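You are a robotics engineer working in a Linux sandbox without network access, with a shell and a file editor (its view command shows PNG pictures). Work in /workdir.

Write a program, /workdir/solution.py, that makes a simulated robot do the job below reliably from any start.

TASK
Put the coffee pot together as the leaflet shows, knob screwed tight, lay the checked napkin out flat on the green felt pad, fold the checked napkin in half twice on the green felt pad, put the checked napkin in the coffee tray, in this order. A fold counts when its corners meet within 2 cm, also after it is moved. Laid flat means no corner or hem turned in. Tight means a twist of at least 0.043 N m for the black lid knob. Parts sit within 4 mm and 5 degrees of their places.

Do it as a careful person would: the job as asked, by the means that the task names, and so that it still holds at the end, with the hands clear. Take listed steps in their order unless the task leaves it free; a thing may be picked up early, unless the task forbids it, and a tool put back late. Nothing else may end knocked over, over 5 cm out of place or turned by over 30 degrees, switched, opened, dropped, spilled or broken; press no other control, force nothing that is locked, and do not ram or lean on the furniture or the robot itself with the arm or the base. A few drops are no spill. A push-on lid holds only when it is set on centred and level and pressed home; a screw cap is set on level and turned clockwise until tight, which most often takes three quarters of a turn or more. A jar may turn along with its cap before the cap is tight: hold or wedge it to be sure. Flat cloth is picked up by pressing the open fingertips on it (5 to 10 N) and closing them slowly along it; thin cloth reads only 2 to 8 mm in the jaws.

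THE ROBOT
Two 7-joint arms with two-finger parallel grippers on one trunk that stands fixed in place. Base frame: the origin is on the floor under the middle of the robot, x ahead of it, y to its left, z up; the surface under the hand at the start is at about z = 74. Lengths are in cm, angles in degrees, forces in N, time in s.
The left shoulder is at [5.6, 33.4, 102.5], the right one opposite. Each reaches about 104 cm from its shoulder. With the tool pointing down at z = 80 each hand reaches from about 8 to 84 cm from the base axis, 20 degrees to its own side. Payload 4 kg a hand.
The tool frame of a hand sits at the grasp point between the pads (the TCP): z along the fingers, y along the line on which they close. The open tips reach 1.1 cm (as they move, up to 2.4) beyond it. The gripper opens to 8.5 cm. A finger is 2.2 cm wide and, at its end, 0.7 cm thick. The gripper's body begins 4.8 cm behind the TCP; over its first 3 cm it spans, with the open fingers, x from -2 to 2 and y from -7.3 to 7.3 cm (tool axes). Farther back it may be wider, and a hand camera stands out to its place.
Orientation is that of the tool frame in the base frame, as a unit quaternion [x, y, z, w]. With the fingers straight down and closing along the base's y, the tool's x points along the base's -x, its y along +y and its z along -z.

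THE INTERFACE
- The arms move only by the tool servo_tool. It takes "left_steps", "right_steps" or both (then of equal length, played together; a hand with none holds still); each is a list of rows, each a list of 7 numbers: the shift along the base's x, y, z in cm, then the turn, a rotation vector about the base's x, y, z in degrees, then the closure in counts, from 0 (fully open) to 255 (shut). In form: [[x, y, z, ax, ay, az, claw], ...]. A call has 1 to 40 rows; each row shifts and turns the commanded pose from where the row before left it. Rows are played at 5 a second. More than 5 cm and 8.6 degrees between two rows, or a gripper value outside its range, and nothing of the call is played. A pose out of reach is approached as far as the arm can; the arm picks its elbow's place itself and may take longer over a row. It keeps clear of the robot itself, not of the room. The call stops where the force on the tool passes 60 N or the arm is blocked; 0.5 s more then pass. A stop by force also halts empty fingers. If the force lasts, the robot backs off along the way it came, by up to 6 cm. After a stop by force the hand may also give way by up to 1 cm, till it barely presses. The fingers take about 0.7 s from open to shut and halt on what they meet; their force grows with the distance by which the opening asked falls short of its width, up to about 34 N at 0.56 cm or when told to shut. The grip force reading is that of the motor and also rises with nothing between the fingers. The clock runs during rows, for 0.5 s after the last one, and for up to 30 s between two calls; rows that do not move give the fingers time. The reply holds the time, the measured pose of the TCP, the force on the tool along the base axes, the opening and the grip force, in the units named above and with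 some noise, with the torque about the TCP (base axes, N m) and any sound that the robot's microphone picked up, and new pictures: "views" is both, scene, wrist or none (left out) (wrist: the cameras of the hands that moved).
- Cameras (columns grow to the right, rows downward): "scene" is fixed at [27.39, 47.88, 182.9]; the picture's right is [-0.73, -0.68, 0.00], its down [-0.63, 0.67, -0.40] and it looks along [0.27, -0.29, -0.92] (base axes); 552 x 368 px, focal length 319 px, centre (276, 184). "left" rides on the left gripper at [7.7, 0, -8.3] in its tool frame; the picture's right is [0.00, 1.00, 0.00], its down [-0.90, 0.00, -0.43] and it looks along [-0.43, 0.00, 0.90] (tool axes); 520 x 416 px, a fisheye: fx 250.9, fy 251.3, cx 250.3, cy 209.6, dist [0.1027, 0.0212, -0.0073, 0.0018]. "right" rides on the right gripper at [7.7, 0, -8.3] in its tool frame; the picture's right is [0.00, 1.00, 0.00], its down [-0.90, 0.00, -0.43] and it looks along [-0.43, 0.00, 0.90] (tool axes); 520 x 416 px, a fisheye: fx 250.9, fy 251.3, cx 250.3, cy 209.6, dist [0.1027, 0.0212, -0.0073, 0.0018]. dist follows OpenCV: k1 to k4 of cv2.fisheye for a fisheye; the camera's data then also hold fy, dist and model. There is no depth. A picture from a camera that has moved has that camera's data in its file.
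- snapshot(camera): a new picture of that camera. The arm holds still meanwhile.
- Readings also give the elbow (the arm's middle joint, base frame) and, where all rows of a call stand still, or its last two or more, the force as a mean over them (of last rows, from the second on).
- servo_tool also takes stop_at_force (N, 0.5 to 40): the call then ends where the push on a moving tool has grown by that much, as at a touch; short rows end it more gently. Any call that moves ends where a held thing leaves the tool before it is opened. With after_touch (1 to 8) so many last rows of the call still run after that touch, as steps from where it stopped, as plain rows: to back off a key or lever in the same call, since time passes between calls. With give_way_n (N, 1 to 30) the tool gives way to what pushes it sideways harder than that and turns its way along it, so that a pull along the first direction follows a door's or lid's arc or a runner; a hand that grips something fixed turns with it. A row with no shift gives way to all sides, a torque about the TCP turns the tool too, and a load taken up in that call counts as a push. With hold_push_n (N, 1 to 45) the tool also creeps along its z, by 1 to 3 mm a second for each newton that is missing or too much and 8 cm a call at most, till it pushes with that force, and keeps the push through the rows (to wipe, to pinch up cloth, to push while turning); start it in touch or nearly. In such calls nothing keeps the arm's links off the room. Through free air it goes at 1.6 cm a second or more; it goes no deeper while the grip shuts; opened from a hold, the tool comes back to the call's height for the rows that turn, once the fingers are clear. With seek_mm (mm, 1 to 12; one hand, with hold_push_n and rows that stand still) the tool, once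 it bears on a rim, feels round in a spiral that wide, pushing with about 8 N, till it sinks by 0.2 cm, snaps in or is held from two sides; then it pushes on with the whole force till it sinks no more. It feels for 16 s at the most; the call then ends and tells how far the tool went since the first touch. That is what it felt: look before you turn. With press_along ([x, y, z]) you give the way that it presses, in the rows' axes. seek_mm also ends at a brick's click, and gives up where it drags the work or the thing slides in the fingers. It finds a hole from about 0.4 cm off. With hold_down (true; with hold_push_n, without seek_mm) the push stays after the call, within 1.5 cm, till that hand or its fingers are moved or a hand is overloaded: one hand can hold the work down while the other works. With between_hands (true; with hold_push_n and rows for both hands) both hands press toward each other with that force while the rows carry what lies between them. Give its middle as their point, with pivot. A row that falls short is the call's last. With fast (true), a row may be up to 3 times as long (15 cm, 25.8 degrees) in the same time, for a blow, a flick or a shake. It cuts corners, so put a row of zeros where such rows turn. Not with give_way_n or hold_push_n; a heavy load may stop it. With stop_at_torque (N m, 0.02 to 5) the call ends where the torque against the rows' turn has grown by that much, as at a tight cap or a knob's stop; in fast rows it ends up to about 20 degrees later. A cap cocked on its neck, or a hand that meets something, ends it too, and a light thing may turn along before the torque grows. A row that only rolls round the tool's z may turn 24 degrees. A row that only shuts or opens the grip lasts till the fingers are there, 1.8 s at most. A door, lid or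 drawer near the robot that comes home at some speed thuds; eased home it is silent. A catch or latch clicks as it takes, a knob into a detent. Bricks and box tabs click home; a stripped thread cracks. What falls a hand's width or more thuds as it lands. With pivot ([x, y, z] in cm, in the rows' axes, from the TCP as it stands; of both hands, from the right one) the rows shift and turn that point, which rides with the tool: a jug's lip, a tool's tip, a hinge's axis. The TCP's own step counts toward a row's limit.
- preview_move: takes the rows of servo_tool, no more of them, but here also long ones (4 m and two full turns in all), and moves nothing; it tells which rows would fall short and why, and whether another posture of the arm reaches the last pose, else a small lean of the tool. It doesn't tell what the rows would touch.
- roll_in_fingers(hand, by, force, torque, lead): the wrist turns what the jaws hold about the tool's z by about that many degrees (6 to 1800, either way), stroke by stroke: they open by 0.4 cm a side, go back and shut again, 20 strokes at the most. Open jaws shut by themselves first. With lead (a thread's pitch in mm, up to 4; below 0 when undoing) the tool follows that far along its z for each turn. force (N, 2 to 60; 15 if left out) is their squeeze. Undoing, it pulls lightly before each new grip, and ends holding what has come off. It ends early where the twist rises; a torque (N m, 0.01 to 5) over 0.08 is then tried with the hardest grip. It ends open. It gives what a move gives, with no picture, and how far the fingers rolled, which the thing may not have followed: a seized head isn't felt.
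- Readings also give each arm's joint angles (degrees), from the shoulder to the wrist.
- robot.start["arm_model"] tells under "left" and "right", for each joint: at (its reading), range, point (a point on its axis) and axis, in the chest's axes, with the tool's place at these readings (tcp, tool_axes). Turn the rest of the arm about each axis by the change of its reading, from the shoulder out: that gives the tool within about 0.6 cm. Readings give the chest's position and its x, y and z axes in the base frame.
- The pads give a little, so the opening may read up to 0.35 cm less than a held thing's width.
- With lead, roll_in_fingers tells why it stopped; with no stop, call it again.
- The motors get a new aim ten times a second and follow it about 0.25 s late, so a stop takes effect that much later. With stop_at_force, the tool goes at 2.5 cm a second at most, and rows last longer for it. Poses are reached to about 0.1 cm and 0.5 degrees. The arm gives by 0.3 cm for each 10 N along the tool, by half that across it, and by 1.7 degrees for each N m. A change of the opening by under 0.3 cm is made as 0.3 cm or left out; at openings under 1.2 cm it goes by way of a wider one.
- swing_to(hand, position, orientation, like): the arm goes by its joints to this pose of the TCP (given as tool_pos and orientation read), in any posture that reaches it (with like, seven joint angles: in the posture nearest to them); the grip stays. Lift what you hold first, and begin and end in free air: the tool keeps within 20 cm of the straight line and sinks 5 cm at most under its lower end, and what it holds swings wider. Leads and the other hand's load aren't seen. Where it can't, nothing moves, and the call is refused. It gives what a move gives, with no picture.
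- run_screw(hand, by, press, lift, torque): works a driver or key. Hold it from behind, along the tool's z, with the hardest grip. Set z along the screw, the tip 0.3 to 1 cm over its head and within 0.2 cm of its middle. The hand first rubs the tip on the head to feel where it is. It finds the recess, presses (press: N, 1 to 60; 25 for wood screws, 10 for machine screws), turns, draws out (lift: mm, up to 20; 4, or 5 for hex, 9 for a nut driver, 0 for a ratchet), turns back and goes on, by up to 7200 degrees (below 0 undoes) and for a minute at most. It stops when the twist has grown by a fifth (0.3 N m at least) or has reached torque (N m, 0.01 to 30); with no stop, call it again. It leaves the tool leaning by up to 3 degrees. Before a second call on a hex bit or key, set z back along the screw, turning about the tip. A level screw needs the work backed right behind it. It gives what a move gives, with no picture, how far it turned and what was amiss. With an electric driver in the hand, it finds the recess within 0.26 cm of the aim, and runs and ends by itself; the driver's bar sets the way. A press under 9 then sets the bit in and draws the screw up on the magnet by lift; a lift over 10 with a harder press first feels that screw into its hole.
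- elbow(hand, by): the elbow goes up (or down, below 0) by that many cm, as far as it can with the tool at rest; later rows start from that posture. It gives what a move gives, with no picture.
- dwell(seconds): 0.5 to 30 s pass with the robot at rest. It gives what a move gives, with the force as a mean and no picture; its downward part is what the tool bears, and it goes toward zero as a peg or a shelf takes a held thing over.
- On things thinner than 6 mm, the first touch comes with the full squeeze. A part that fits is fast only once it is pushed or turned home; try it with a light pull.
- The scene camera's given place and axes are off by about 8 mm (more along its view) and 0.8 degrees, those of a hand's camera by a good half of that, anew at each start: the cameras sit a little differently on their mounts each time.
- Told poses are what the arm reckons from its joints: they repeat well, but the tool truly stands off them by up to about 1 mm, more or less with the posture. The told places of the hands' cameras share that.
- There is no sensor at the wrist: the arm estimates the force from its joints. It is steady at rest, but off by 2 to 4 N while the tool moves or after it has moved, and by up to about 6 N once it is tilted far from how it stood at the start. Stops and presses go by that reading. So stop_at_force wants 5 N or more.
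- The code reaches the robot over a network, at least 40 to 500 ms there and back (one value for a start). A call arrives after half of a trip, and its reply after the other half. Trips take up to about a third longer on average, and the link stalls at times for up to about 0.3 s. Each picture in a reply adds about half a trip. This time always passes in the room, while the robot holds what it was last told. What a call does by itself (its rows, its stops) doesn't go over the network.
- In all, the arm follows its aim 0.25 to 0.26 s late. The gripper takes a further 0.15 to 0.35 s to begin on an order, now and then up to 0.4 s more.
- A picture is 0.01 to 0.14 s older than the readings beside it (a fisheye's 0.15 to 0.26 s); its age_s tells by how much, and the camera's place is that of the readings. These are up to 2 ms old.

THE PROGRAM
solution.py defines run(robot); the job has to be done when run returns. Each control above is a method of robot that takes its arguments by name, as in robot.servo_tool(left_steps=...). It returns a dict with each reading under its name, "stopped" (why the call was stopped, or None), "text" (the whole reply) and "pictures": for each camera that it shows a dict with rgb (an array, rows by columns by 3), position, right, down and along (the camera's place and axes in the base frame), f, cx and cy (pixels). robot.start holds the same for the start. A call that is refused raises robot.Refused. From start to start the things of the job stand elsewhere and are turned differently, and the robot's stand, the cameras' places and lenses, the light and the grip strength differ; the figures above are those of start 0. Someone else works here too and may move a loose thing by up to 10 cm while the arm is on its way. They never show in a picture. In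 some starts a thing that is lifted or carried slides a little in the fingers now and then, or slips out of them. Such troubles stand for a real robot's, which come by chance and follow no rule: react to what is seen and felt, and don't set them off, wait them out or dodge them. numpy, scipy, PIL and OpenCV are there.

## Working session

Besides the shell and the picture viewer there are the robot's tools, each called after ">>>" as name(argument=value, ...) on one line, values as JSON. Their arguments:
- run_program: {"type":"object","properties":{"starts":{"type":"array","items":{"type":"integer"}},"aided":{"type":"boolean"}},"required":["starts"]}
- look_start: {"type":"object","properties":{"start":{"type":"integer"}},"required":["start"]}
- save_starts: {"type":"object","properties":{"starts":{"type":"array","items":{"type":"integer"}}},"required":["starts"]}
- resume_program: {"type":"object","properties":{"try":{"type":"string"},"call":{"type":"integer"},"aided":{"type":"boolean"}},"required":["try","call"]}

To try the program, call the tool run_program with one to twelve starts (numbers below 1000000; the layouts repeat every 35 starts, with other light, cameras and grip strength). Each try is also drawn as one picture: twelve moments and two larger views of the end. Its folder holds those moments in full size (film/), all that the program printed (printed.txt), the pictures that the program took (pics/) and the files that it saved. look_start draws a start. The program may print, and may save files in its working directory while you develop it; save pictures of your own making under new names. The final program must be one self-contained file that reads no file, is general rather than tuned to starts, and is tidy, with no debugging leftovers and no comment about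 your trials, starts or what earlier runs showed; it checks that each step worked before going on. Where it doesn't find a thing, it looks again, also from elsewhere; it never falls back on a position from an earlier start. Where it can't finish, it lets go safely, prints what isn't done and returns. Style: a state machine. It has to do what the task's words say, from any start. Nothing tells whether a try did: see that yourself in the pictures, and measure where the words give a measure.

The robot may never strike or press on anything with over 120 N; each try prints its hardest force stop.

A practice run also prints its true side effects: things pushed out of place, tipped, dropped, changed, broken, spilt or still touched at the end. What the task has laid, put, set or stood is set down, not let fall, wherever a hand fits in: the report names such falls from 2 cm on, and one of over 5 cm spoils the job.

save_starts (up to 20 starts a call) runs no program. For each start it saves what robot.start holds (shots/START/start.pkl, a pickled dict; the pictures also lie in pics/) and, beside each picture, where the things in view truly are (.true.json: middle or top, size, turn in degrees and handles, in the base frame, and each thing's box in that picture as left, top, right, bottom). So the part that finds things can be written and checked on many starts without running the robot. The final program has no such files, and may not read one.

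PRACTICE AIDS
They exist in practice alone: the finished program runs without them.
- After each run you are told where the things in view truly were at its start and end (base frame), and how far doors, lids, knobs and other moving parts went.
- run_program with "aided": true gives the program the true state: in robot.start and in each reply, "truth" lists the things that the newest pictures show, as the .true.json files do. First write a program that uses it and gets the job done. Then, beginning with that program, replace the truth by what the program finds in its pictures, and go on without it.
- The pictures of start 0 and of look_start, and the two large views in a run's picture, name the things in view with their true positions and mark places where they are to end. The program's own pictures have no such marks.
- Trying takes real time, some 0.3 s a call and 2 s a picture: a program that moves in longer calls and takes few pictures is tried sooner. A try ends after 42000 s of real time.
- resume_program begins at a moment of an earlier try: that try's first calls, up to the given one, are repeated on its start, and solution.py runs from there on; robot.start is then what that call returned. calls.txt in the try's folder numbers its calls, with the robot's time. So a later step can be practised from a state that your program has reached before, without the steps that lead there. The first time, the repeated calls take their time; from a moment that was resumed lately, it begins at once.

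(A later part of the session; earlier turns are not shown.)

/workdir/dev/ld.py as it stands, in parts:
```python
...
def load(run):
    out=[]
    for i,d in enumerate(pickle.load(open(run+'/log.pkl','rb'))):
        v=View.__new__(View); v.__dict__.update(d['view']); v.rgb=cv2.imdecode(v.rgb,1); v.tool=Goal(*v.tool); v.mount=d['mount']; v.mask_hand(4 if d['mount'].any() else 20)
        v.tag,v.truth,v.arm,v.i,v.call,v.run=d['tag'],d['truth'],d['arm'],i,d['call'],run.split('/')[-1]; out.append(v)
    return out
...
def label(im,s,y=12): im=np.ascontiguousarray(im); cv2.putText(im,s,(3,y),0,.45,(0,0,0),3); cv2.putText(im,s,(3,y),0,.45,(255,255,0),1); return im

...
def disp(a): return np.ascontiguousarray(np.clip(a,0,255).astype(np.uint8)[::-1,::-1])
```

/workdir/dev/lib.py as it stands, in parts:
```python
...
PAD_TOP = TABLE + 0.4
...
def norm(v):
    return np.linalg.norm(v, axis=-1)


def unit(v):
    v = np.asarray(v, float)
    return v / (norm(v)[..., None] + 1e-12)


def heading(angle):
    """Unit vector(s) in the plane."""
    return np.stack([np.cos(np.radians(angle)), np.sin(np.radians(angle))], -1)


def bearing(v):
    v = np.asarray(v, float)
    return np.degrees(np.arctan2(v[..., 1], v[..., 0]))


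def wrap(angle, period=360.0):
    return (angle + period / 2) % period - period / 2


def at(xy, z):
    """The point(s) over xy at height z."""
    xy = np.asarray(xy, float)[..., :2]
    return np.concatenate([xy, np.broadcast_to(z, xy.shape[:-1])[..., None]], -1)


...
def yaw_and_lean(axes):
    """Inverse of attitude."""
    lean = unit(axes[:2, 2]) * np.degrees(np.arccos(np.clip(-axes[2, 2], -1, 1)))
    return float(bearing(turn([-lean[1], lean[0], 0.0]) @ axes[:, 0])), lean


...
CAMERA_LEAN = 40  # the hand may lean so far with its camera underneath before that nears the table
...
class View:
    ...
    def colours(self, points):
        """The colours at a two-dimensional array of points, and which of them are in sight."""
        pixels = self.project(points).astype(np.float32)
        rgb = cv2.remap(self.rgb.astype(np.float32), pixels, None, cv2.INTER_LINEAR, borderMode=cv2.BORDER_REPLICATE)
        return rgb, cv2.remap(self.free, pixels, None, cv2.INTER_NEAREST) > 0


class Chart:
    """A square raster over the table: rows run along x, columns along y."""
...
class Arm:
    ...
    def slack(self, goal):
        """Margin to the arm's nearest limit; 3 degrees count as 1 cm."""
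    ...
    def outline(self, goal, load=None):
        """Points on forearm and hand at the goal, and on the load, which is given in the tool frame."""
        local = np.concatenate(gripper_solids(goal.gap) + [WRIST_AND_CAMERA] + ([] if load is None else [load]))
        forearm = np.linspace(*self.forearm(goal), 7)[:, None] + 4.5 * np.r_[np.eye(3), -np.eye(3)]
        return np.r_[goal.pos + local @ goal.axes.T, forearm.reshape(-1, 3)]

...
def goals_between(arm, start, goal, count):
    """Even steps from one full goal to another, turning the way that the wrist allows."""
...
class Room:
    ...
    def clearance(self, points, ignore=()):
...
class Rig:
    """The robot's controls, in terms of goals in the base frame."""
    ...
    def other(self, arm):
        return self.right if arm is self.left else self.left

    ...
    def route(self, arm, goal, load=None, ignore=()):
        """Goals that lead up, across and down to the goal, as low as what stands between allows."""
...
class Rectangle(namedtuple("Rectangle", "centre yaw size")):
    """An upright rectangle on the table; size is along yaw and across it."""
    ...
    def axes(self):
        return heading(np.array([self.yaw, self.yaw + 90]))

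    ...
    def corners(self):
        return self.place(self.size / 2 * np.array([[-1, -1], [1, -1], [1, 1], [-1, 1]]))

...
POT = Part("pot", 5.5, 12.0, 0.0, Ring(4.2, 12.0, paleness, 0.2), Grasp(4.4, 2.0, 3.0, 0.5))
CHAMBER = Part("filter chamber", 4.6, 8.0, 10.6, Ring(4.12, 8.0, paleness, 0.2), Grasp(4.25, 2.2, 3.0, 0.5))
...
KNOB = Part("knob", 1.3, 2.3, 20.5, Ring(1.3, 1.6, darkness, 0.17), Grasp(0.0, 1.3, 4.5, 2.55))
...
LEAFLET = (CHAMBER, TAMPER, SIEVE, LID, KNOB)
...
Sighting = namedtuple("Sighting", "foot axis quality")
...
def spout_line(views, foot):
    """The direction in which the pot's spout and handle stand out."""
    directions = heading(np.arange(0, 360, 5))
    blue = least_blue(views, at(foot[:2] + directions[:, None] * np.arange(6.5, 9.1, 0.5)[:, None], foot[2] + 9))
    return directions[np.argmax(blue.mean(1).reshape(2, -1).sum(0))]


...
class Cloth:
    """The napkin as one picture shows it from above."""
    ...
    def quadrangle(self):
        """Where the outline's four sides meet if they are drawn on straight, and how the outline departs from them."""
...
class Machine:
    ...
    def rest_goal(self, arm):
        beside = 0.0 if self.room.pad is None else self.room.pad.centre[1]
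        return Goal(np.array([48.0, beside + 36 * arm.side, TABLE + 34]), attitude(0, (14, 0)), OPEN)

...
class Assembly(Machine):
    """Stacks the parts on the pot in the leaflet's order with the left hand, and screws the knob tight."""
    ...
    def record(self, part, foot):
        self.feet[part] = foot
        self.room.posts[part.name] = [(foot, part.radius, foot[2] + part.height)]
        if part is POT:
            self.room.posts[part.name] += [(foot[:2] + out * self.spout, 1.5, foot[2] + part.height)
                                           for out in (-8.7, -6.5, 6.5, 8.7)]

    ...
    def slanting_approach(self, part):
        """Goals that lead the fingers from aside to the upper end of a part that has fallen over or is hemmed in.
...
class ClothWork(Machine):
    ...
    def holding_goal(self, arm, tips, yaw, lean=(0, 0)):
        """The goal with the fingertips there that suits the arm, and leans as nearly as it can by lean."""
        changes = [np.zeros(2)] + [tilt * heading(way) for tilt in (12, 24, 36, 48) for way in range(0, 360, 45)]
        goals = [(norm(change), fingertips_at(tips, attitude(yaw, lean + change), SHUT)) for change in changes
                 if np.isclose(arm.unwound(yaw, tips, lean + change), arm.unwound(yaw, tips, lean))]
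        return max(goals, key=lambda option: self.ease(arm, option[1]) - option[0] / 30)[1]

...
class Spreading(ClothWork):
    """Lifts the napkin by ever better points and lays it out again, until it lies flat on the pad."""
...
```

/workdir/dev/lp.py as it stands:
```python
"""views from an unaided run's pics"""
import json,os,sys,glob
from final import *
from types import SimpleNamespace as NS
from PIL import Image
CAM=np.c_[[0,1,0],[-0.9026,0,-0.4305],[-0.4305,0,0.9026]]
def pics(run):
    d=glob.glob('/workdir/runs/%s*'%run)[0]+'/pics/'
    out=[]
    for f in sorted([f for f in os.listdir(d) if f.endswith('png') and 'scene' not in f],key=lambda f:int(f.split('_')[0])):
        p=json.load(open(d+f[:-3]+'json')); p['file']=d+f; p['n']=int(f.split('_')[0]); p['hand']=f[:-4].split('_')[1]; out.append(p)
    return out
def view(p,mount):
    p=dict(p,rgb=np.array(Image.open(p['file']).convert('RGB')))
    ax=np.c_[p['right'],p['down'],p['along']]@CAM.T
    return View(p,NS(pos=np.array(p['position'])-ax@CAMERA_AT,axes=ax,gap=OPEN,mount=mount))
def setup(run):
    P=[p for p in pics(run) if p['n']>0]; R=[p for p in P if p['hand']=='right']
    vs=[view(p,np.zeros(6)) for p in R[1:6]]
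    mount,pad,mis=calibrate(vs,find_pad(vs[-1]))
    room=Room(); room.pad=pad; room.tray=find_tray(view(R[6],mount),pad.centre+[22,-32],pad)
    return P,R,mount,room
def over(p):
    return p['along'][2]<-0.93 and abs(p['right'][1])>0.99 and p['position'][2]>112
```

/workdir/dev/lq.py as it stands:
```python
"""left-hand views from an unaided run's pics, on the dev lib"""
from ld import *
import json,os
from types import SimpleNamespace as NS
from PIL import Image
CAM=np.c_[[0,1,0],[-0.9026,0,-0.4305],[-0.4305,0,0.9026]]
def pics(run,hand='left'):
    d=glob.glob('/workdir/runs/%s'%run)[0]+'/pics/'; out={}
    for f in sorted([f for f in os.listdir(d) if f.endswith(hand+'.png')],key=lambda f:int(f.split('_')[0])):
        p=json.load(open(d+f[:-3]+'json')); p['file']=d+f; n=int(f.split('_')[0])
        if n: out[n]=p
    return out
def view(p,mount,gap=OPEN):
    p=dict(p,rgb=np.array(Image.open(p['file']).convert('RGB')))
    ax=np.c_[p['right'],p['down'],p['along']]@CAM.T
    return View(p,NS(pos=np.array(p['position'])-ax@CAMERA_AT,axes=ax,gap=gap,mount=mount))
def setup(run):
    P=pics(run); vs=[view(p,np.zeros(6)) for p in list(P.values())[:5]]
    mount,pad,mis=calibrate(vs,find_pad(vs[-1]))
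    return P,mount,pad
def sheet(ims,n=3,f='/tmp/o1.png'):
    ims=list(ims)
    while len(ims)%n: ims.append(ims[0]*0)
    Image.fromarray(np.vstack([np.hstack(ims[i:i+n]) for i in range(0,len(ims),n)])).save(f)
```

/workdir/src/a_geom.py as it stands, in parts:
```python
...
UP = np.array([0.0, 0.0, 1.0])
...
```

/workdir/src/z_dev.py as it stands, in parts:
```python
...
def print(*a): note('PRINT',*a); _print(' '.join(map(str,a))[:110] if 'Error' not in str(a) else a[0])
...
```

View /tmp/o1.png

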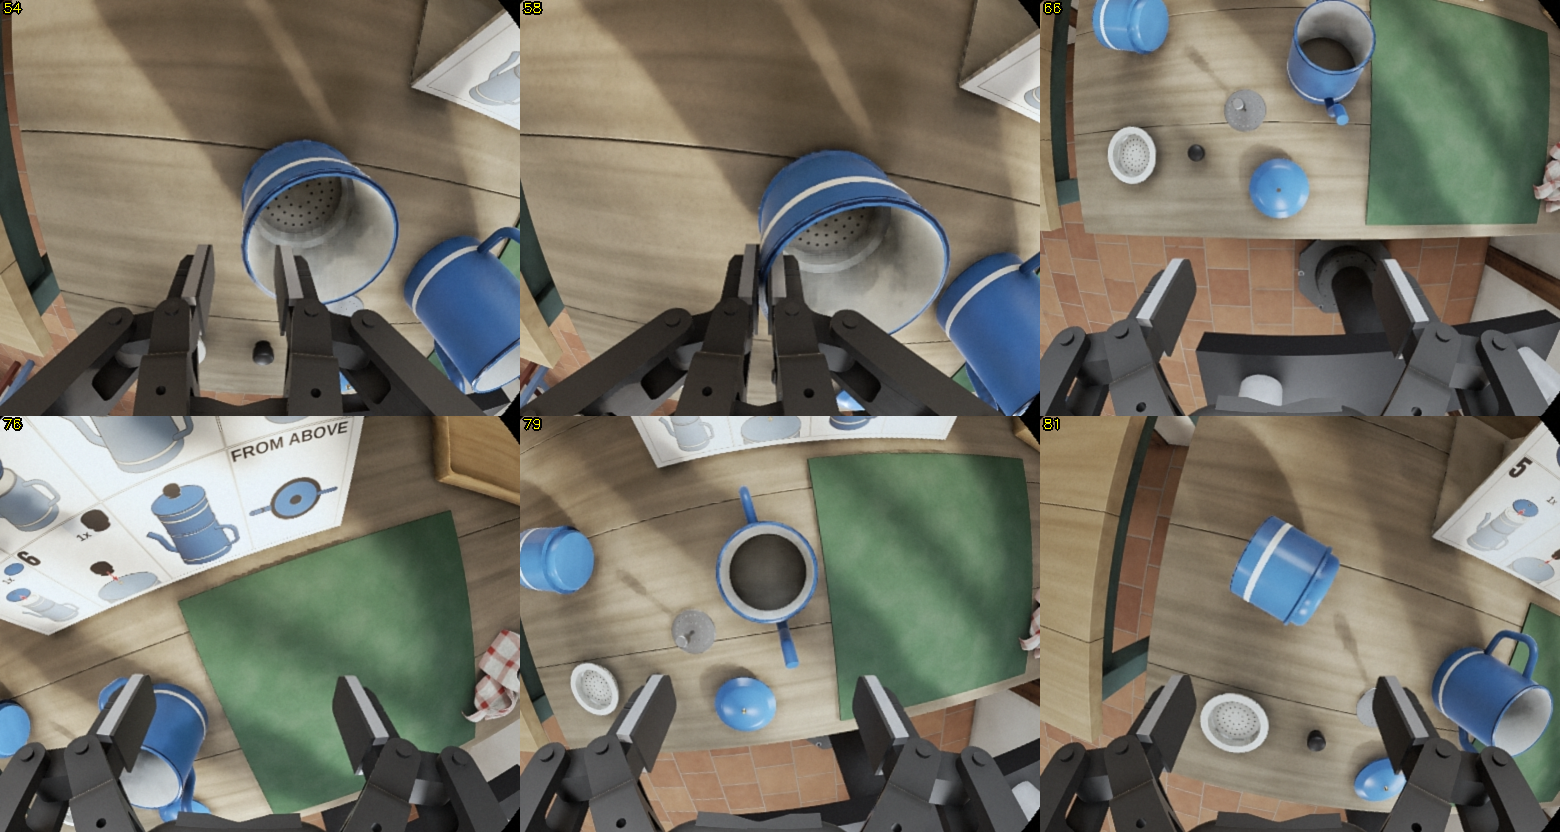

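```bash
cd /workdir/dev && cat > t_rm.py <<'EOF'
from lq import *
start=pickle.load(open(glob.glob('/workdir/shots/*/start.pkl')[0],'rb'))
def fake(pad=(63,-4.7)):
    rig=Rig(NS(start=start)); rig.room.pad=Rectangle(np.array(pad),0,np.array([39,38.5])); rig.room.tray=Rectangle(np.array([92.,-37]),0,np.array([22.5,21]))
    return Assembly(rig)
if __name__=='__main__':
  a=fake(); print(a.arm.shoulder,a.arm.upper,a.arm.fore,a.arm.hand,CAMERA_LEAN)
  for part,tilt in ((CHAMBER,92),(CHAMBER,60),(KNOB,90)):
    print(part.name,tilt)
    for xy in ((45,45),(55,45),(65,45),(70,50),(75.7,51),(82,50)):
        row=[]
        for way in range(0,360,30):
            axis=at(heading(tilt)[1]*heading(way),heading(tilt)[0]); a.stance=Sighting(at(xy,74+part.radius)-part.height/2*axis,axis,1)
            g=a.slanting_approach(part); row.append('%5.1f/%2.0f'%(min(map(a.arm.slack,g[1:])),norm(yaw_and_lean(g[2].axes)[1])))
        print('%4.0f'%xy[0],*row)
EOF
python3 t_rm.py; grep -h "stance filter" ../runs/*/log.txt | grep -v " 1\.\] " | cut -d']' -f2-4 | uniq | awk 'NR%2' | cut -c1-90 | head -30
```

```text
[  6.    33.01 102.48] 42.07977305071879 31.44298013865734 30.950006462034867 40
filter chamber 92
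  45   3.8/37   3.5/37   7.4/37  13.2/37  11.3/37   1.1/37   1.1/27  -0.0/27   7.8/37  12.6/37  12.2/37   6.5/37
  55   2.1/27   2.4/27   5.2/32  11.0/37  12.4/37   7.3/37   3.5/37   4.3/37   8.3/37  15.4/37   6.3/37   4.6/32
  65  -7.7/27  -6.9/27  -2.0/27   5.9/37  13.7/37   6.2/37   2.2/37   3.2/37   9.7/37   7.9/37   3.1/37  -2.5/27
  70 -13.3/27 -13.3/27  -7.4/27   0.3/32  12.4/37   7.2/37   1.5/37   1.6/37   9.7/37   3.9/37   1.6/27  -7.5/27
  76 -19.0/27 -18.9/27 -12.9/27  -3.7/27   7.3/37   7.9/37   1.1/37   1.4/37  10.9/37   6.8/37  -4.0/27 -13.2/27
  82 -26.6/27 -24.5/27 -18.2/27  -8.6/27   2.6/37   8.6/37   1.4/37   3.0/37   4.5/37   0.4/37 -10.3/27 -19.4/27
filter chamber 60
  45   6.3/30   6.7/30   9.9/30  14.8/30  10.0/30   2.6/30   0.7/30   0.6/25   5.8/30  11.4/30  13.8/30   9.0/30
  55   4.6/20   6.3/20   5.8/30  12.7/30  11.2/30   4.8/30   1.0/30   1.4/30   7.2/30  14.4/30   8.3/30   5.3/30
  65   0.7/10   2.8/10   2.4/20   7.7/30  13.0/30   5.0/30   0.9/25   1.5/30   9.7/30   8.1/30   5.2/30   3.3/15
  70   0.6/ 0   2.7/ 0   0.6/10   0.9/30  12.2/30   7.1/30   1.6/30   1.7/30  10.4/30   3.8/30   0.8/30   0.5/10
  76  -3.0/ 0  -2.9/ 0  -0.2/ 0   0.3/10   7.0/30   8.6/30   3.4/30   3.6/30   8.9/30   6.6/30   1.3/ 5  -0.3/ 0
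  82  -8.9/ 0  -8.5/ 0  -5.8/ 0  -3.2/ 0   2.2/30  10.2/30   5.5/30   6.6/30   2.6/30   0.3/30  -3.6/ 0  -6.3/ 0
knob 90
  45   5.3/40   5.0/40   8.3/40  13.7/40  12.1/40   5.1/40   1.1/25   1.0/25   3.4/40  11.4/40  14.6/40   8.9/40
  55   3.7/30   3.9/30   3.0/40  11.1/40  13.3/40   8.2/40   2.4/40   2.9/40   8.4/40  13.8/40  10.4/40   2.3/40
  65  -3.4/25  -3.0/25   0.8/25   3.7/40  14.8/40   7.2/40   4.3/40   4.6/40   8.7/40  12.7/40   1.2/40  -0.4/25
  70  -9.2/25  -9.2/25  -5.7/25   0.6/25   8.7/40   8.2/40   2.3/40   2.3/40   8.3/40   8.6/40   0.6/25  -5.8/25
  76 -15.0/25 -14.9/25 -11.4/25  -4.9/25   3.5/40   9.0/40   0.6/50   1.0/50   9.3/40   3.0/40  -5.2/25 -11.5/25
  82 -21.0/25 -20.7/25 -16.9/25 -10.2/25  -1.3/40   9.3/40   3.2/50   1.3/40   7.7/40  -3.2/35 -11.4/25 -17.7/25
 stance filter chamber [64.16 65.29 74.  ] [ 0.5  -0.87 -0.03] 0.48 [0.43 0.48
 stance filter chamber [71.42 28.43 74.  ] [0.7  0.51 0.5 ] 0.61 [0.61 0.57
 stance filter chamber [73.5  48.28 74.  ] [-0.43  0.75  0.5 ] 0.96 [0.96 0.81
 stance filter chamber [71.18 51.22 74.  ] [-0.5   0.87 -0.03] 0.96 [0.77 0.96
 stance filter chamber [73.66 60.08 74.  ] [ 0.03 -1.   -0.03] 0.46 [0.4  0.46
 stance filter chamber [67.41 35.78 74.  ] [ 0.77 -0.64 -0.03] 0.37 [0.34 0.37
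 stance filter chamber [66.83 52.04 74.  ] [-0.91 -0.41 -0.03] 0.40 [0.34 0.4 
 stance filter chamber [68.71 67.86 74.  ] [ 0.03 -1.   -0.03] 0.45 [0.37 0.45
 stance filter chamber [75.25 51.24 74.  ] [ 0.67 -0.74 -0.03] 0.53 [0.47 0.53
 stance filter chamber [66.34 35.4  74.  ] [ 0.94 -0.34 -0.03] 0.50 [0.45 0.5 
 stance filter chamber [67.68 55.78 74.  ] [ 0.88 -0.47 -0.03] 0.53 [0.48 0.53
 stance filter chamber [75.38 61.46 74.  ] [ 1.    0.   -0.03] 0.53 [0.48 0.53
 stance filter chamber [68.29 66.54 74.  ] [ 0.03 -1.   -0.03] 0.46 [0.41 0.46
 stance filter chamber [73.28 60.1  74.  ] [ 0.5  -0.87 -0.03] 0.60 [0.52 0.6 
 stance filter chamber [74.58 38.8  74.  ] [-0.88  0.47 -0.03] 0.40 [0.34 0.4 
 stance filter chamber [64.23 56.44 74.  ] [ 0.24 -0.97 -0.03] 0.50 [0.42 0.5 
 stance filter chamber [67.85 53.15 74.  ] [ 0.85 -0.53 -0.03] 0.45 [0.4  0.45
 stance filter chamber [67.06 51.97 74.  ] [ 0.67 -0.74 -0.03] 0.55 [0.5  0.55
 stance filter chamber [74.39 51.13 74.  ] [ 0.5  -0.87 -0.03] 0.49 [0.42 0.49
 stance filter chamber [74.82 39.09 74.  ] [-0.99  0.14 -0.03] 0.40 [0.34 0.4 
 stance filter chamber [67.85 53.23 74.  ] [ 0.88 -0.47 -0.03] 0.46 [0.41 0.46
 stance filter chamber [74.24 40.03 74.  ] [-0.37 -0.93 -0.03] 0.48 [0.42 0.48
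 stance filter chamber [75.4  60.82 74.  ] [ 0.94  0.34 -0.03] 0.59 [0.52 0.59
 stance filter chamber [68.01 66.69 74.  ] [ 0.67 -0.74 -0.03] 0.51 [0.45 0.51
 stance filter chamber [73.78 60.13 74.  ] [ 0.03 -1.   -0.03] 0.46 [0.39 0.46
 stance filter chamber [74.46 39.82 74.  ] [ 0.62 -0.79 -0.03] 0.57 [0.51 0.57
 stance filter chamber [74.7  46.68 74.  ] [ 0.5  -0.87 -0.03] 0.57 [0.52 0.57
 stance filter chamber [68.13 53.37 74.  ] [ 0.77 -0.64 -0.03] 0.48 [0.42 0.48
 stance filter chamber [75.7  41.87 74.  ] [-0.1  -0.99 -0.03] 0.47 [0.41 0.47
 stance filter chamber [62.04 44.01 74.  ] [ 0.85 -0.53 -0.03] 0.48 [0.41 0.48
```

```bash
cd /workdir/dev && sed -n 165,200p ../runs/117_start22/calls.txt | awk '{printf "%s:%.0f:%s ", $1,$2,substr($4,1,2)}'; grep -n "def attitude" -A8 ../src/a_geom.py; grep -n "def tip_length" -A6 ../src/*.py;  grep -n "def gripper_solids" -A14 ../src/*.py; cat > t_22b.py <<'EOF'
from t_rm import *
P,m,pad=setup('117_start22'); a=fake(); arm=a.arm
for k in (207,209,211):
    v=view(P[k],m); print(k,v.tool.pos,yaw_and_lean(v.tool.axes))
arm.pos,arm.axes=v.tool.pos-4*v.tool.axes[:,2]+5*UP,v.tool.axes
print([round(float(arm.slack(g)),1) for g in goals_between(arm,arm.goal,a.rest_goal(arm),10)])
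EOF
python3 t_22b.py
```

```text
165:303:se 166:303:sn 167:305:se 168:305:sn 169:307:se 170:307:sn 171:310:se 172:310:sn 173:316:se 174:316:sn 175:321:se 176:321:sn 177:324:se 178:324:sn 179:328:se 180:330:se 181:331:se 182:332:se 183:333:se 184:335:se 185:336:se 186:337:se 187:338:se 188:339:se 189:340:se 190:342:se 191:342:se 192:344:se 193:344:se 194:345:se 195:347:se 196:348:se 197:349:se 198:350:se 199:351:se 200:352:se 62:def attitude(yaw, lean=(0.0, 0.0)):
63-    """Tool axes with the camera toward yaw and the fingers swung from straight down by lean."""
64-    return turn([lean[1], -lean[0], 0.0]) @ turn(UP * yaw) @ np.diag([1.0, -1.0, -1.0])
65-
66-
67-def yaw_and_lean(axes):
68-    """Inverse of attitude."""
69-    lean = unit(axes[:2, 2]) * np.degrees(np.arccos(np.clip(-axes[2, 2], -1, 1)))
70-    return float(bearing(turn([-lean[1], lean[0], 0.0]) @ axes[:, 0])), lean
../src/b_view.py:12:def tip_length(gap):
../src/b_view.py-13-    """How far the fingertips reach beyond the TCP: they swing on links of 5.7 cm."""
../src/b_view.py-14-    return 2.4 - 5.715 + np.sqrt(5.715 ** 2 - (gap / 2 - 0.62) ** 2)
../src/b_view.py-15-
../src/b_view.py-16-
../src/b_view.py-17-def box_points(xs, ys, zs, count=3):
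../src/b_view.py-18-    return np.array(list(itertools.product(*(np.linspace(*span, count) for span in (xs, ys, zs)))))
../src/b_view.py:21:def gripper_solids(gap, count=3):
../src/b_view.py-22-    """Convex pieces of the gripper as points in the tool frame: body, fingertips, fingers and links."""
../src/b_view.py-23-    half, tip = gap / 2, tip_length(gap)
../src/b_view.py-24-    solids = [box_points((-3.2, 3.2), (-4.0, 4.0), (-12.0, -7.0), count)]
../src/b_view.py-25-    for side in ([1, 1, 1], [1, -1, 1]):
../src/b_view.py-26-        knuckle = box_points((-1.5, 1.5), (half, half + 3.0), (tip - 5.8, tip - 4.2), count)
../src/b_view.py-27-        solids += [side * box_points((-1.1, 1.1), (half, half + 0.8), (tip - 4.0, tip), count),
../src/b_view.py-28-                   side * np.r_[box_points((-1.1, 1.1), (half, half + 1.4), (tip - 2.5, tip - 1.5), count), knuckle],
../src/b_view.py-29-                   side * np.r_[box_points((-2.0, 2.0), (0.6, 6.8), (-9.5, -8.0), count), knuckle]]
../src/b_view.py-30-    return solids
../src/b_view.py-31-
../src/b_view.py-32-
../src/b_view.py-33-class View:
../src/b_view.py-34-    """A picture from a hand's fisheye camera, with the correction of that camera's mount."""
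../src/b_view.py-35-
207 [39.52 -5.9  95.14] (-49.0210725327481, array([  9.11, -10.39]))
209 [62.49 23.13 99.05] (-10.269192135090648, array([13.44, -2.64]))
211 [70.11 49.09 95.12] (14.325859986170471, array([13.69,  3.55]))
[7.4, 9.3, 11.2, 13.0, 14.7, 15.9, 16.1, 16.3, 16.3, 16.3, 16.2]
```

View /workdir/runs/117_start31/film.png

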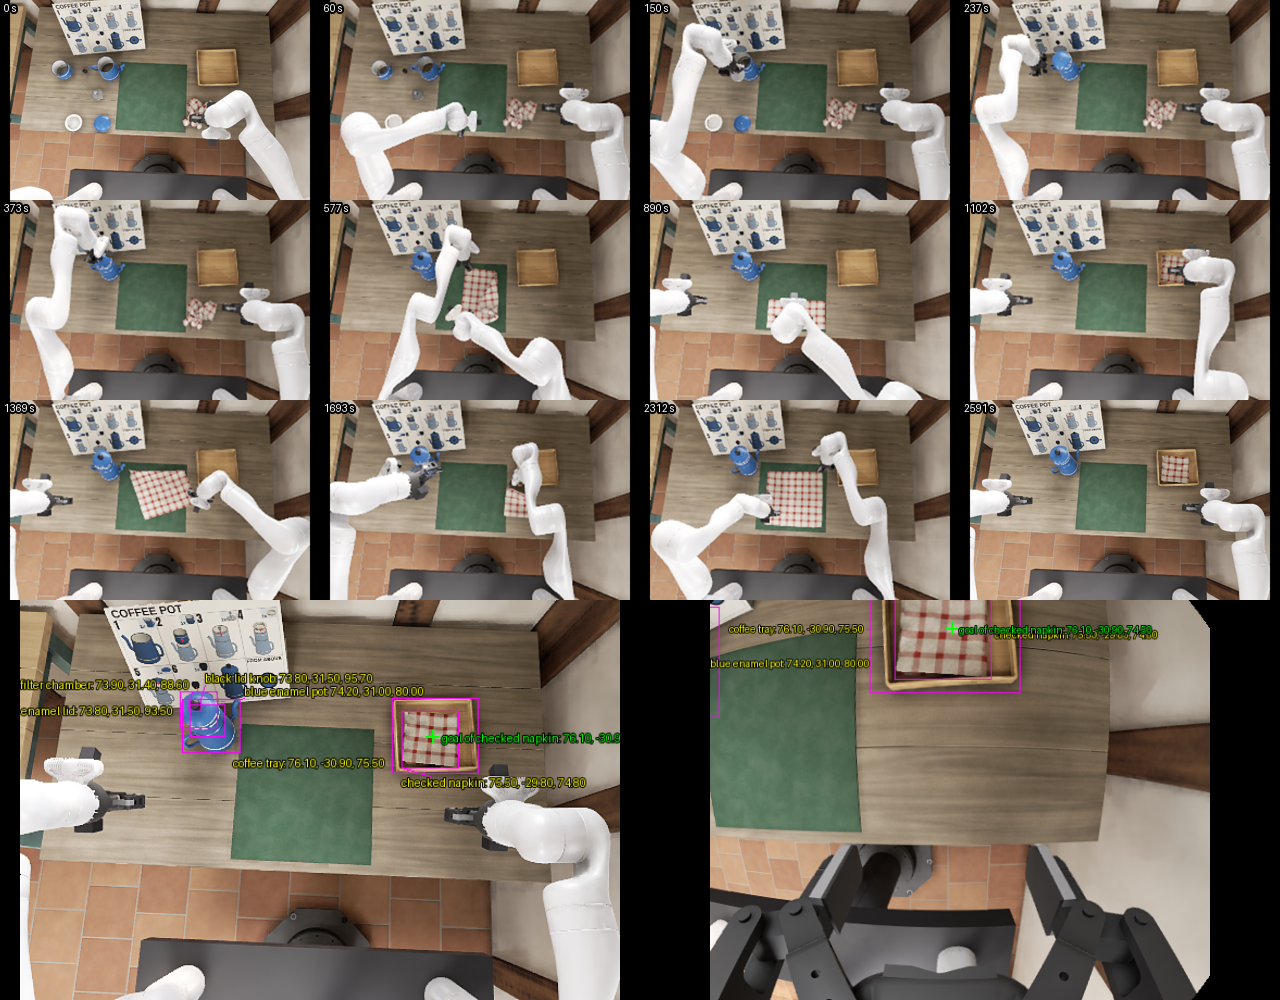

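```bash
cd /workdir/dev && cat > t_31.py <<'EOF'
from lq import *
import lp
P,R,m,room=lp.setup('117_start31'); ims=[]
for p in R:
    if p['n']>150 and lp.over(p):
        v=view(p,m); rgb,seen=v.colours(at(Chart((62,14),28,0.35).xy,76))
        ims.append(label(disp(rgb),str(p['n'])))
print(len(ims)); sheet(ims[-54:],9)
EOF
python3 t_31.py
```

```text
82
```

View /tmp/o1.png

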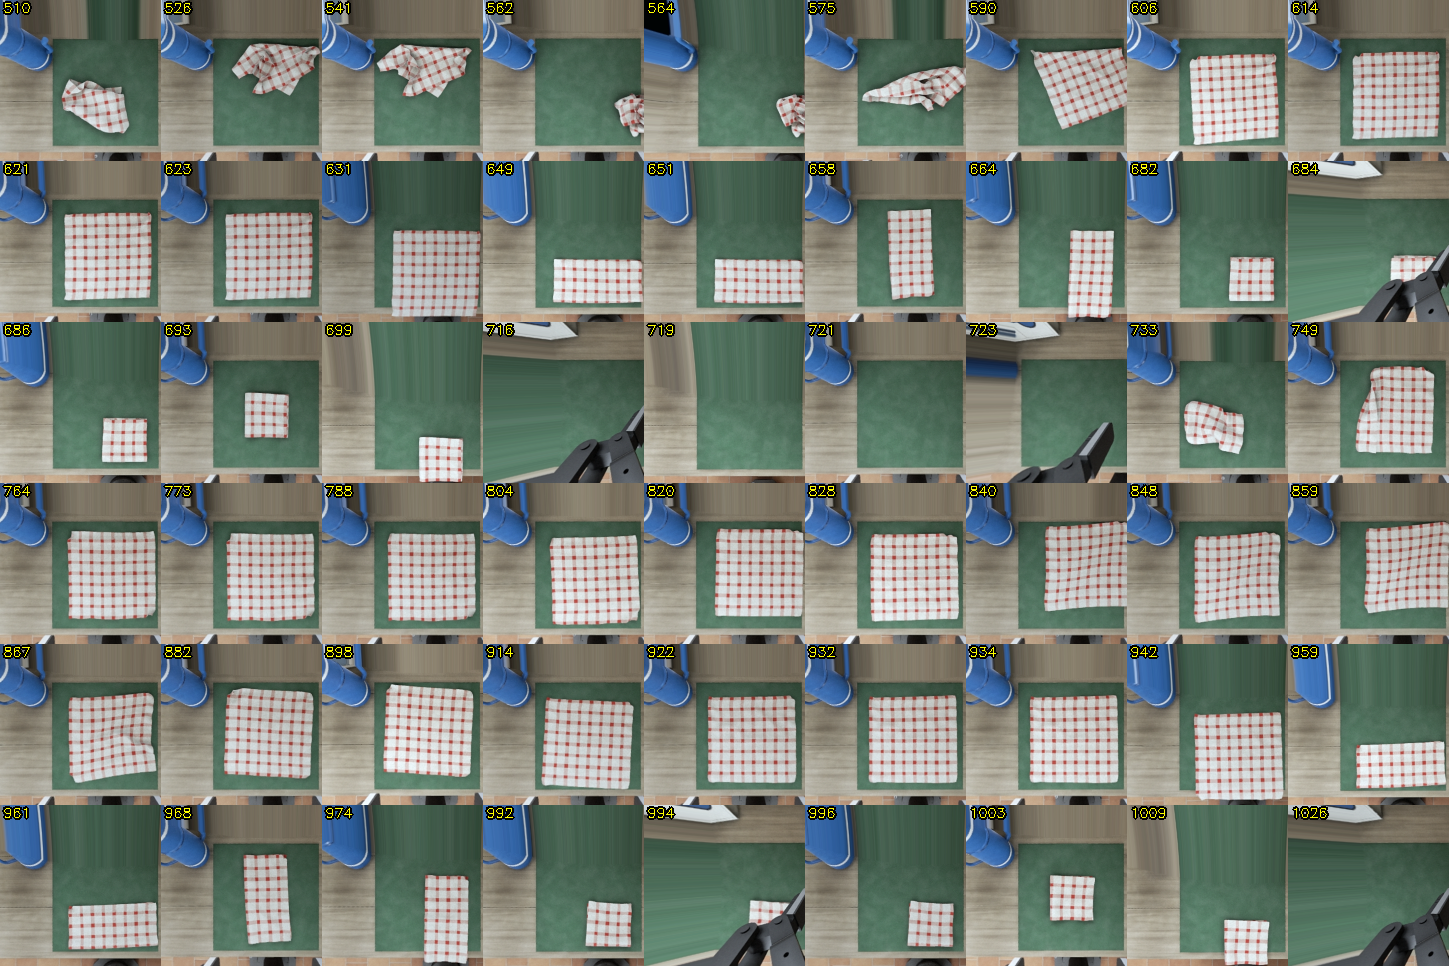

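```bash
cd /workdir/dev && cat > t_31b.py <<'EOF'
from t_rm import *
import lp
P,R,m,room=lp.setup('117_start31'); L,ml,_=setup('117_start31'); print(list(L)[:22])
pot=np.array([71.3,30.0,74]); ks=list(L)
print('spout',bearing(spout_line([view(L[k],ml) for k in ks[5:8]],pot)))
a=fake(room.pad.centre); a.room.tray=room.tray; a.spout=heading(93)
for p in (POT,)+LEAFLET: a.record(p,pot+p.seat*UP)
s=Spreading(a.rig); rig=a.rig
for n in (606,614,621):
    v=view([p for p in R if p['n']==n][0],m); sh=Cloth(v,room.pad.centre,a.room).quadrangle(); print(n,sh.corners.round(1).tolist(),sh.missing)
    if n==614:
      for arm,k in ((rig.left,2),(rig.left,3),(rig.right,0),(rig.right,1)):
        corner=sh.corners[k]; holder=rig.other(arm)
        inward = unit(sh.centre - corner)
        goal = s.holding_goal(arm, at(corner, PAD_TOP), wrap(bearing(inward) + 90, 180))
        press = s.holding_goal(holder, at(sh.centre + 14 * inward, PAD_TOP - 0.2), 0, (0, -12 * holder.side))
        stations = (7, 1.5), (7, 0.35), (3, 0.35), (0, 0.25), (-1.5, 0.25), (-1.5, 3)
        print(k,yaw_and_lean(goal.axes),[round(float(a.room.clearance(arm.outline(goal._replace(pos=goal.pos + at(i * inward, h))))),1) for i,h in stations],yaw_and_lean(press.axes),a.room.clearance(holder.outline(press)))
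        for who,g in ((arm,goal._replace(pos=goal.pos+at(-1.5*inward,3))),(holder,press._replace(pos=press.pos+3*UP))):
            if who is rig.left:
                who.pos,who.axes,who.asked_gap=g; way=[g]+rig.route(who,s.rest_goal(who))
                print('  park',[w.pos.round(0).tolist() for w in way],[round(float(min(a.room.clearance(who.outline(h)) for h in goals_between(who,p,q,60))),1) for p,q in itertools.pairwise(way)])
sheet([view(L[k],ml).rgb for k in ks[5:9]]+[view([p for p in R if p['n']==n][0],m).rgb for n in (614,621)])
EOF
python3 t_31b.py; sed -n 560,585p ../runs/117_start31/calls.txt | awk '{printf "%s:%.0f:%s ", $1,$2,substr($4,1,2)}'
```

```text
[27, 29, 32, 34, 37, 39, 42, 44, 47, 49, 52, 58, 60, 62, 65, 68, 70, 73, 75, 78, 82, 90]
spout 90.0
606 [[41.9, -11.5], [71.7, -9.9], [70.7, 20.8], [38.8, 19.0]] [0.34 0.06 1.37 0.44]
614 [[41.9, -10.8], [72.5, -11.0], [71.8, 19.8], [41.0, 19.8]] [0.32 0.27 1.19 0.4 ]
2 (-44.308424718379484, array([0., 0.])) [0.3, 0.0, -0.5, -1.3, -1.4, -1.4] (0.0, array([ 0., 12.])) 9.995178322157827
  park [[73.0, 21.0, 80.0], [73.0, 21.0, 98.0], [48.0, 41.0, 108.0], [48.0, 41.0, 108.0]] [-1.4, 1.2, 10.0]
3 (45.81967591014953, array([0., 0.])) [10.0, 10.0, 10.0, 10.0, 10.0, 10.0] (0.0, array([ 0., 12.])) 6.029898148672316
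  park [[40.0, 21.0, 80.0], [40.0, 21.0, 80.0], [48.0, 41.0, 108.0], [48.0, 41.0, 108.0]] [10.0, 10.0, 10.0]
0 (-44.34833726264162, array([0., 0.])) [9.5, 9.5, 10.0, 10.0, 10.0, 10.0] (1.6596920970849253e-16, array([16.97,  4.97])) 3.7680567849291586
  park [[66.0, 14.0, 80.0], [66.0, 14.0, 80.0], [48.0, 41.0, 108.0], [48.0, 41.0, 108.0]] [3.8, 2.3, 10.0]
1 (45.419689799985065, array([0., 0.])) [8.6, 8.1, 7.1, 4.9, 3.8, 4.6] (0.0, array([  0., -12.])) 10.0
  park [[47.0, 15.0, 80.0], [47.0, 15.0, 80.0], [48.0, 41.0, 108.0], [48.0, 41.0, 108.0]] [10.0, 9.4, 10.0]
621 [[42.0, -10.8], [72.5, -11.0], [72.0, 20.0], [40.8, 19.9]] [0.34 0.23 0.41 0.48]
560:1457:sn 561:1459:se 562:1460:sn 563:1462:se 564:1466:se 565:1467:se 566:1470:se 567:1471:se 568:1474:se 569:1477:se 570:1477:sn 571:1480:sw 572:1486:sw 573:1488:se 574:1491:se 575:1495:se 576:1497:se 577:1499:se 578:1507:se 579:1507:sn 580:1508:sn 581:1513:se 582:1517:se 583:1520:se 584:1524:sw 585:1527:sw 
```

```bash
cd /workdir; sed -n 1,215p src/o_fold.py | grep -v "^\s*\(note\|both\|watch\|report\|shot\)("
```

```text
NEAR, FAR = [3, 0], [2, 1]  # the left and right corners of a Quadrangle's ends
JAWS_OUT = 1.2  # from the table's edge to the middle of the jaws
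CREEP = ((0.1, 0.2), (0.3, 0.25))  # by which the upper layers of each fold go on, ahead and to the left, as they settle


def side_goal(arm, tips, lean, flip, gap=SHUT, toe=0.0):
    """The goal with the fingertips there, pointing inward from the arm's own side.

    flip rolls the jaws away from the robot, and toe turns the fingers away from it.
    """
    axes = turn(UP * arm.side * toe) @ attitude(arm.side * flip, (0, -arm.side * lean))
    return Goal(tips - tip_length(gap) * axes[:, 2], axes, gap)


def carried(points, marks, moved):
    """Where two points go when the two marks that they belong to are moved."""
    return Rectangle(moved, bearing(moved[0] - moved[1]) - bearing(marks[0] - marks[1]), None).place(points - marks)


class EdgeWork(ClothWork):
    """Slides the napkin's near end just over the table's edge, where the jaws can take its corners by their faces.

    The napkin has been folded so many times. Its end overhangs by so much, and the fingertips reach in by bite.
    """

    patience = 16
    folds, bite = 0, 2.3

    def __init__(self, rig, leeway):
        super().__init__(rig)
        self.hands, self.leeway = rig.arms, leeway
        self.cloth = self.shape = self.ends = None
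        self.turned = self.folds == 0

    @property
    def length(self):
        return SIDE / 2 if self.folds == 2 else SIDE

    @property
    def overhang(self):
        """More layers need more of it, and droop less. After a miss it is varied."""
        return (1.1, 1.7, 2.2)[self.folds] + (0, 0.35, -0.35)[self.visits["recover"]]

    @property
    def piece(self):
        """The Rectangle that stands on the near corners."""
        left, right = self.ends
        yaw = float(wrap(bearing(left - right) - 90))
        return Rectangle((left + right + self.length * heading(yaw)) / 2, yaw, np.array([self.length, norm(left - right)]))

    def measure(self):
        self.cloth = self.look_at_cloth()
        self.shape = self.cloth.quadrangle()
        self.ends = self.shape.corners[NEAR]

    def check_size(self, folds, lengthwise):
        wanted = SIDE / np.array([(1, 1), (1, 2) if lengthwise else (2, 1), (2, 2)][folds])
        if np.abs(self.shape.hems - np.tile(wanted * 1.015, 2)).max() > 2 or self.shape.waviness > 2:
            raise Spoilt("the napkin does not lie as it should after %d folds" % folds)

    def follow(self, views, end, expected, reach):
        """Where the two corners of one end have got to since the piece was measured, by the pattern near them."""
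        corners = self.shape.corners[end]
        marks = Rectangle(corners, self.shape.yaw, None).place(np.array([(8, 4), (-4, 4), (-4, -4), (8, -4)])[end])
        moved = [find_again(self.cloth.view, view, at(mark, PAD_TOP + 0.12 * 2 ** self.folds), guess, reach)[0]
                 for view, mark, guess in zip(views, marks, carried(marks, corners, expected))]
        return carried(corners, marks, np.array(moved))

    def slide(self, *poses):
        """Moves the piece through the poses: folded by the spread fingers of one hand, whole by two hands at its leading end."""
        if self.folds:
            self.shove(poses, {self.rig.right: [0.5, 0]}, 8.4, -90 * (self.folds == 1))
        else:
            lead = 8 if poses[-1][0] > poses[0][0] + 1 else -8
            self.shove(poses, {arm: [lead, 10 * arm.side] for arm in self.rig.arms})
        self.room.napkin = np.array(poses[-1][:2])

    def at_edge(self, *stations):
        """Paths that take the lower fingertips through the stations.

        A station is: out from the table's edge, in from the cloth's side, height, gap and toe.
        """
        def goal(arm, side, out, inside, height, gap, toe):
            lower = side_goal(arm, at(self.pad.place([TABLE_EDGE - out, side - arm.side * inside]), TABLE + height), 55, 0, gap, toe)
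            return lower._replace(pos=lower.pos + arm.side * gap / 2 * lower.axes[:, 1])

        sides = dict(zip(self.rig.arms, (self.ends - self.pad.centre) @ self.pad.axes[1]))
        return {arm: [goal(arm, sides[arm], *station) for station in stations] for arm in self.hands}

    # The states.

    def begin(self):
        return self.assess

    def recover(self):
        following = super().recover()
        if self.visits["recover"] > 2:
            raise Spoilt("the napkin's end cannot be taken")
        return following

    def assess(self):
        self.measure()
        if self.turned and self.pad.beyond(self.ends).max() > 0:
            return self.draw_back
        self.check_size(self.folds, self.turned)
        return self.slide_to_edge if self.turned else self.quarter_turn

    def draw_back(self):
        self.slide(*([*self.shape.centre + ahead * self.pad.axes[0], self.shape.yaw] for ahead in (0, 7)))
        return self.assess

    def quarter_turn(self):
        """Turns the piece clockwise, which brings its loose corners to the near right."""
        middle = self.pad.place([-0.5, -0.5])
        self.slide([*self.shape.centre, self.shape.yaw + 90], [*middle, 80], [*middle, -2])
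        self.turned = True
        return self.assess

    def slide_to_edge(self):
        centre = self.pad.place([TABLE_EDGE - self.overhang + self.length / 2, (-2.6, -7, -5)[self.folds]])
        ready = Rectangle(centre, self.pad.yaw, self.piece.size)
        for _ in range(3):
            self.slide(*([*piece.centre, piece.yaw] for piece in (self.piece, ready)))
            views = [self.view_napkin()] * 2
            far = self.follow(views, FAR, ready.corners[FAR], 5)
            self.ends = self.follow(views, NEAR, carried(self.shape.corners[NEAR], self.shape.corners[FAR], far), 1.7)
            if (np.abs(self.ends - ready.corners[NEAR]) < [0.6 if self.folds else 0.3, 1.5]).all():
                return self.grip_end
        return self.assess

    def grip_end(self):
        """The lower fingers come up the table's face under the drooping corners, and stroke them outward."""
        rig, droop = self.rig, self.overhang + 0.5
        for arm, (goal,) in self.at_edge((-2, -8, 21, 7.5, 4)).items():
            rig.swing(arm, goal)
        rig.go(self.at_edge((0, -1.8, 3, 7.5, 4)))
        rig.go(self.at_edge((1.9, -1.8, 1, 7.5, 8), (1.7, -1.8, -droop, 7.5, 10), (JAWS_OUT, 3.6, -2.5 - droop, 7.5, 10)), step=1.2, rest=1)
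        rig.go(self.at_edge((JAWS_OUT, self.bite + 0.4, -1.6, 6, 6), (JAWS_OUT, self.bite, 0, 2.2, 2)), step=0.3, rest=2)
        for arm, path in reversed(self.at_edge((JAWS_OUT, self.bite, 0, SHUT, 2)).items()):
            rig.go({arm: path}, step=0.6, rest=4)
        self.check_hold(self.hands)
        return self.carry


class Folding(EdgeWork):
    """Halves the napkin by turning its near end over onto its far end."""

    def __init__(self, rig, leeway, folds):
        self.folds = folds
        super().__init__(rig, leeway)

    def over_piece(self, far, *stations, inside=EdgeWork.bite, gap=SHUT):
        """Paths that take the near corners through the stations (back from the far corners, height, flip, most lean).

        Where the two ends differ in width, the loose corners of a folded piece, on the right, are the ones to meet.
        """
        left, right = far
        half = self.piece.size[1] / 2
        end = Rectangle(right + half * unit(left - right) if self.folds else (left + right) / 2, bearing(left - right) - 90, None)
        spare = dict(zip(self.hands, TABLE_EDGE - JAWS_OUT - (self.ends - self.pad.centre) @ self.pad.axes[0]))

        def goal(arm, back, height, flip, most):
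            tips = at(end.place([-back - spare[arm], arm.side * (half - inside)]) - CREEP[self.folds], PAD_TOP + height)
            options = []
            for lean, short in sorted(itertools.product(range(most, -15, -5), range(0, 60, 10)), key=lambda way: way[1] - way[0]):
                wide = side_goal(arm, tips + [0, arm.side * (inside + 0.5), 0], lean, flip - short)
                options.append((min(self.ease(arm, wide), 90 - arm.posture(wide)[6]), lean, flip - short))
                if options[-1][0] > 0.2:
                    break
            return side_goal(arm, tips, *max(options)[1:], gap)

        return {arm: [goal(arm, *station) for station in stations] for arm in self.hands}

    # The states.

    def carry(self):
        """The jaws roll with the slope of the cloth, lest it pleat behind them.

        Lifting draws the far end nearer, so on the way down the cameras look where that has come to rest.
        """
        rig, trail = self.rig, (22.3, 20.9)[self.folds]
        far = self.ends + (self.overhang + trail - (2.8, 1)[self.folds]) * self.pad.axes[0]
        self.bear(self.over_piece(far, (trail + 0.5, 5, 20, 60), (trail, 17, 70, 75), (17, 15.2, 90, 75), (13, 13.8, 102, 75),
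                                  (9.5, 12.3, 114, 75), (8, 11.4, 140, 60)), step=1.5, rest=2)
        far = self.follow([rig.picture(arm) for arm in rig.arms], FAR, far, 1.9)
        self.room.napkin = np.mean(far, 0) - SIDE / 4 * self.pad.axes[0]
        self.bear(self.over_piece(far, (6, 9.7, 127, 75), (3.3, 6.6, 140, 72), (1.6, 4.2, 152, 66), (0, 1.2, 172, 56)), step=1.0, rest=1)
        self.release(self.hands)
        rig.move(self.over_piece(far, (12, 22, 100, 45), inside=-4, gap=2.8))
        for arm in rig.arms:
            rig.swing(arm, self.rest_goal(arm))
        return self.check

    def check(self):
        """Layers that miss each other make the piece too long, leave a step in its corner, or shift its pattern."""
        if not self.folds:
            self.room.flat = self.cloth
        self.measure()
        self.check_size(self.folds + 1, False)
        excess = self.shape.hems[::2 - self.folds].max() - SIDE / 2 - (0.85, 1.25)[self.folds]
        step = self.shape.missing[FAR[self.folds:]].max()
        behind = setback(self.room.flat, self.cloth, self.shape.corners[1]) if self.folds else 0
        if max(excess, step - (1.15, 0.8)[self.folds], step + behind - 1.3) > self.leeway:
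            raise Spoilt("the corners of the fold do not meet")
```

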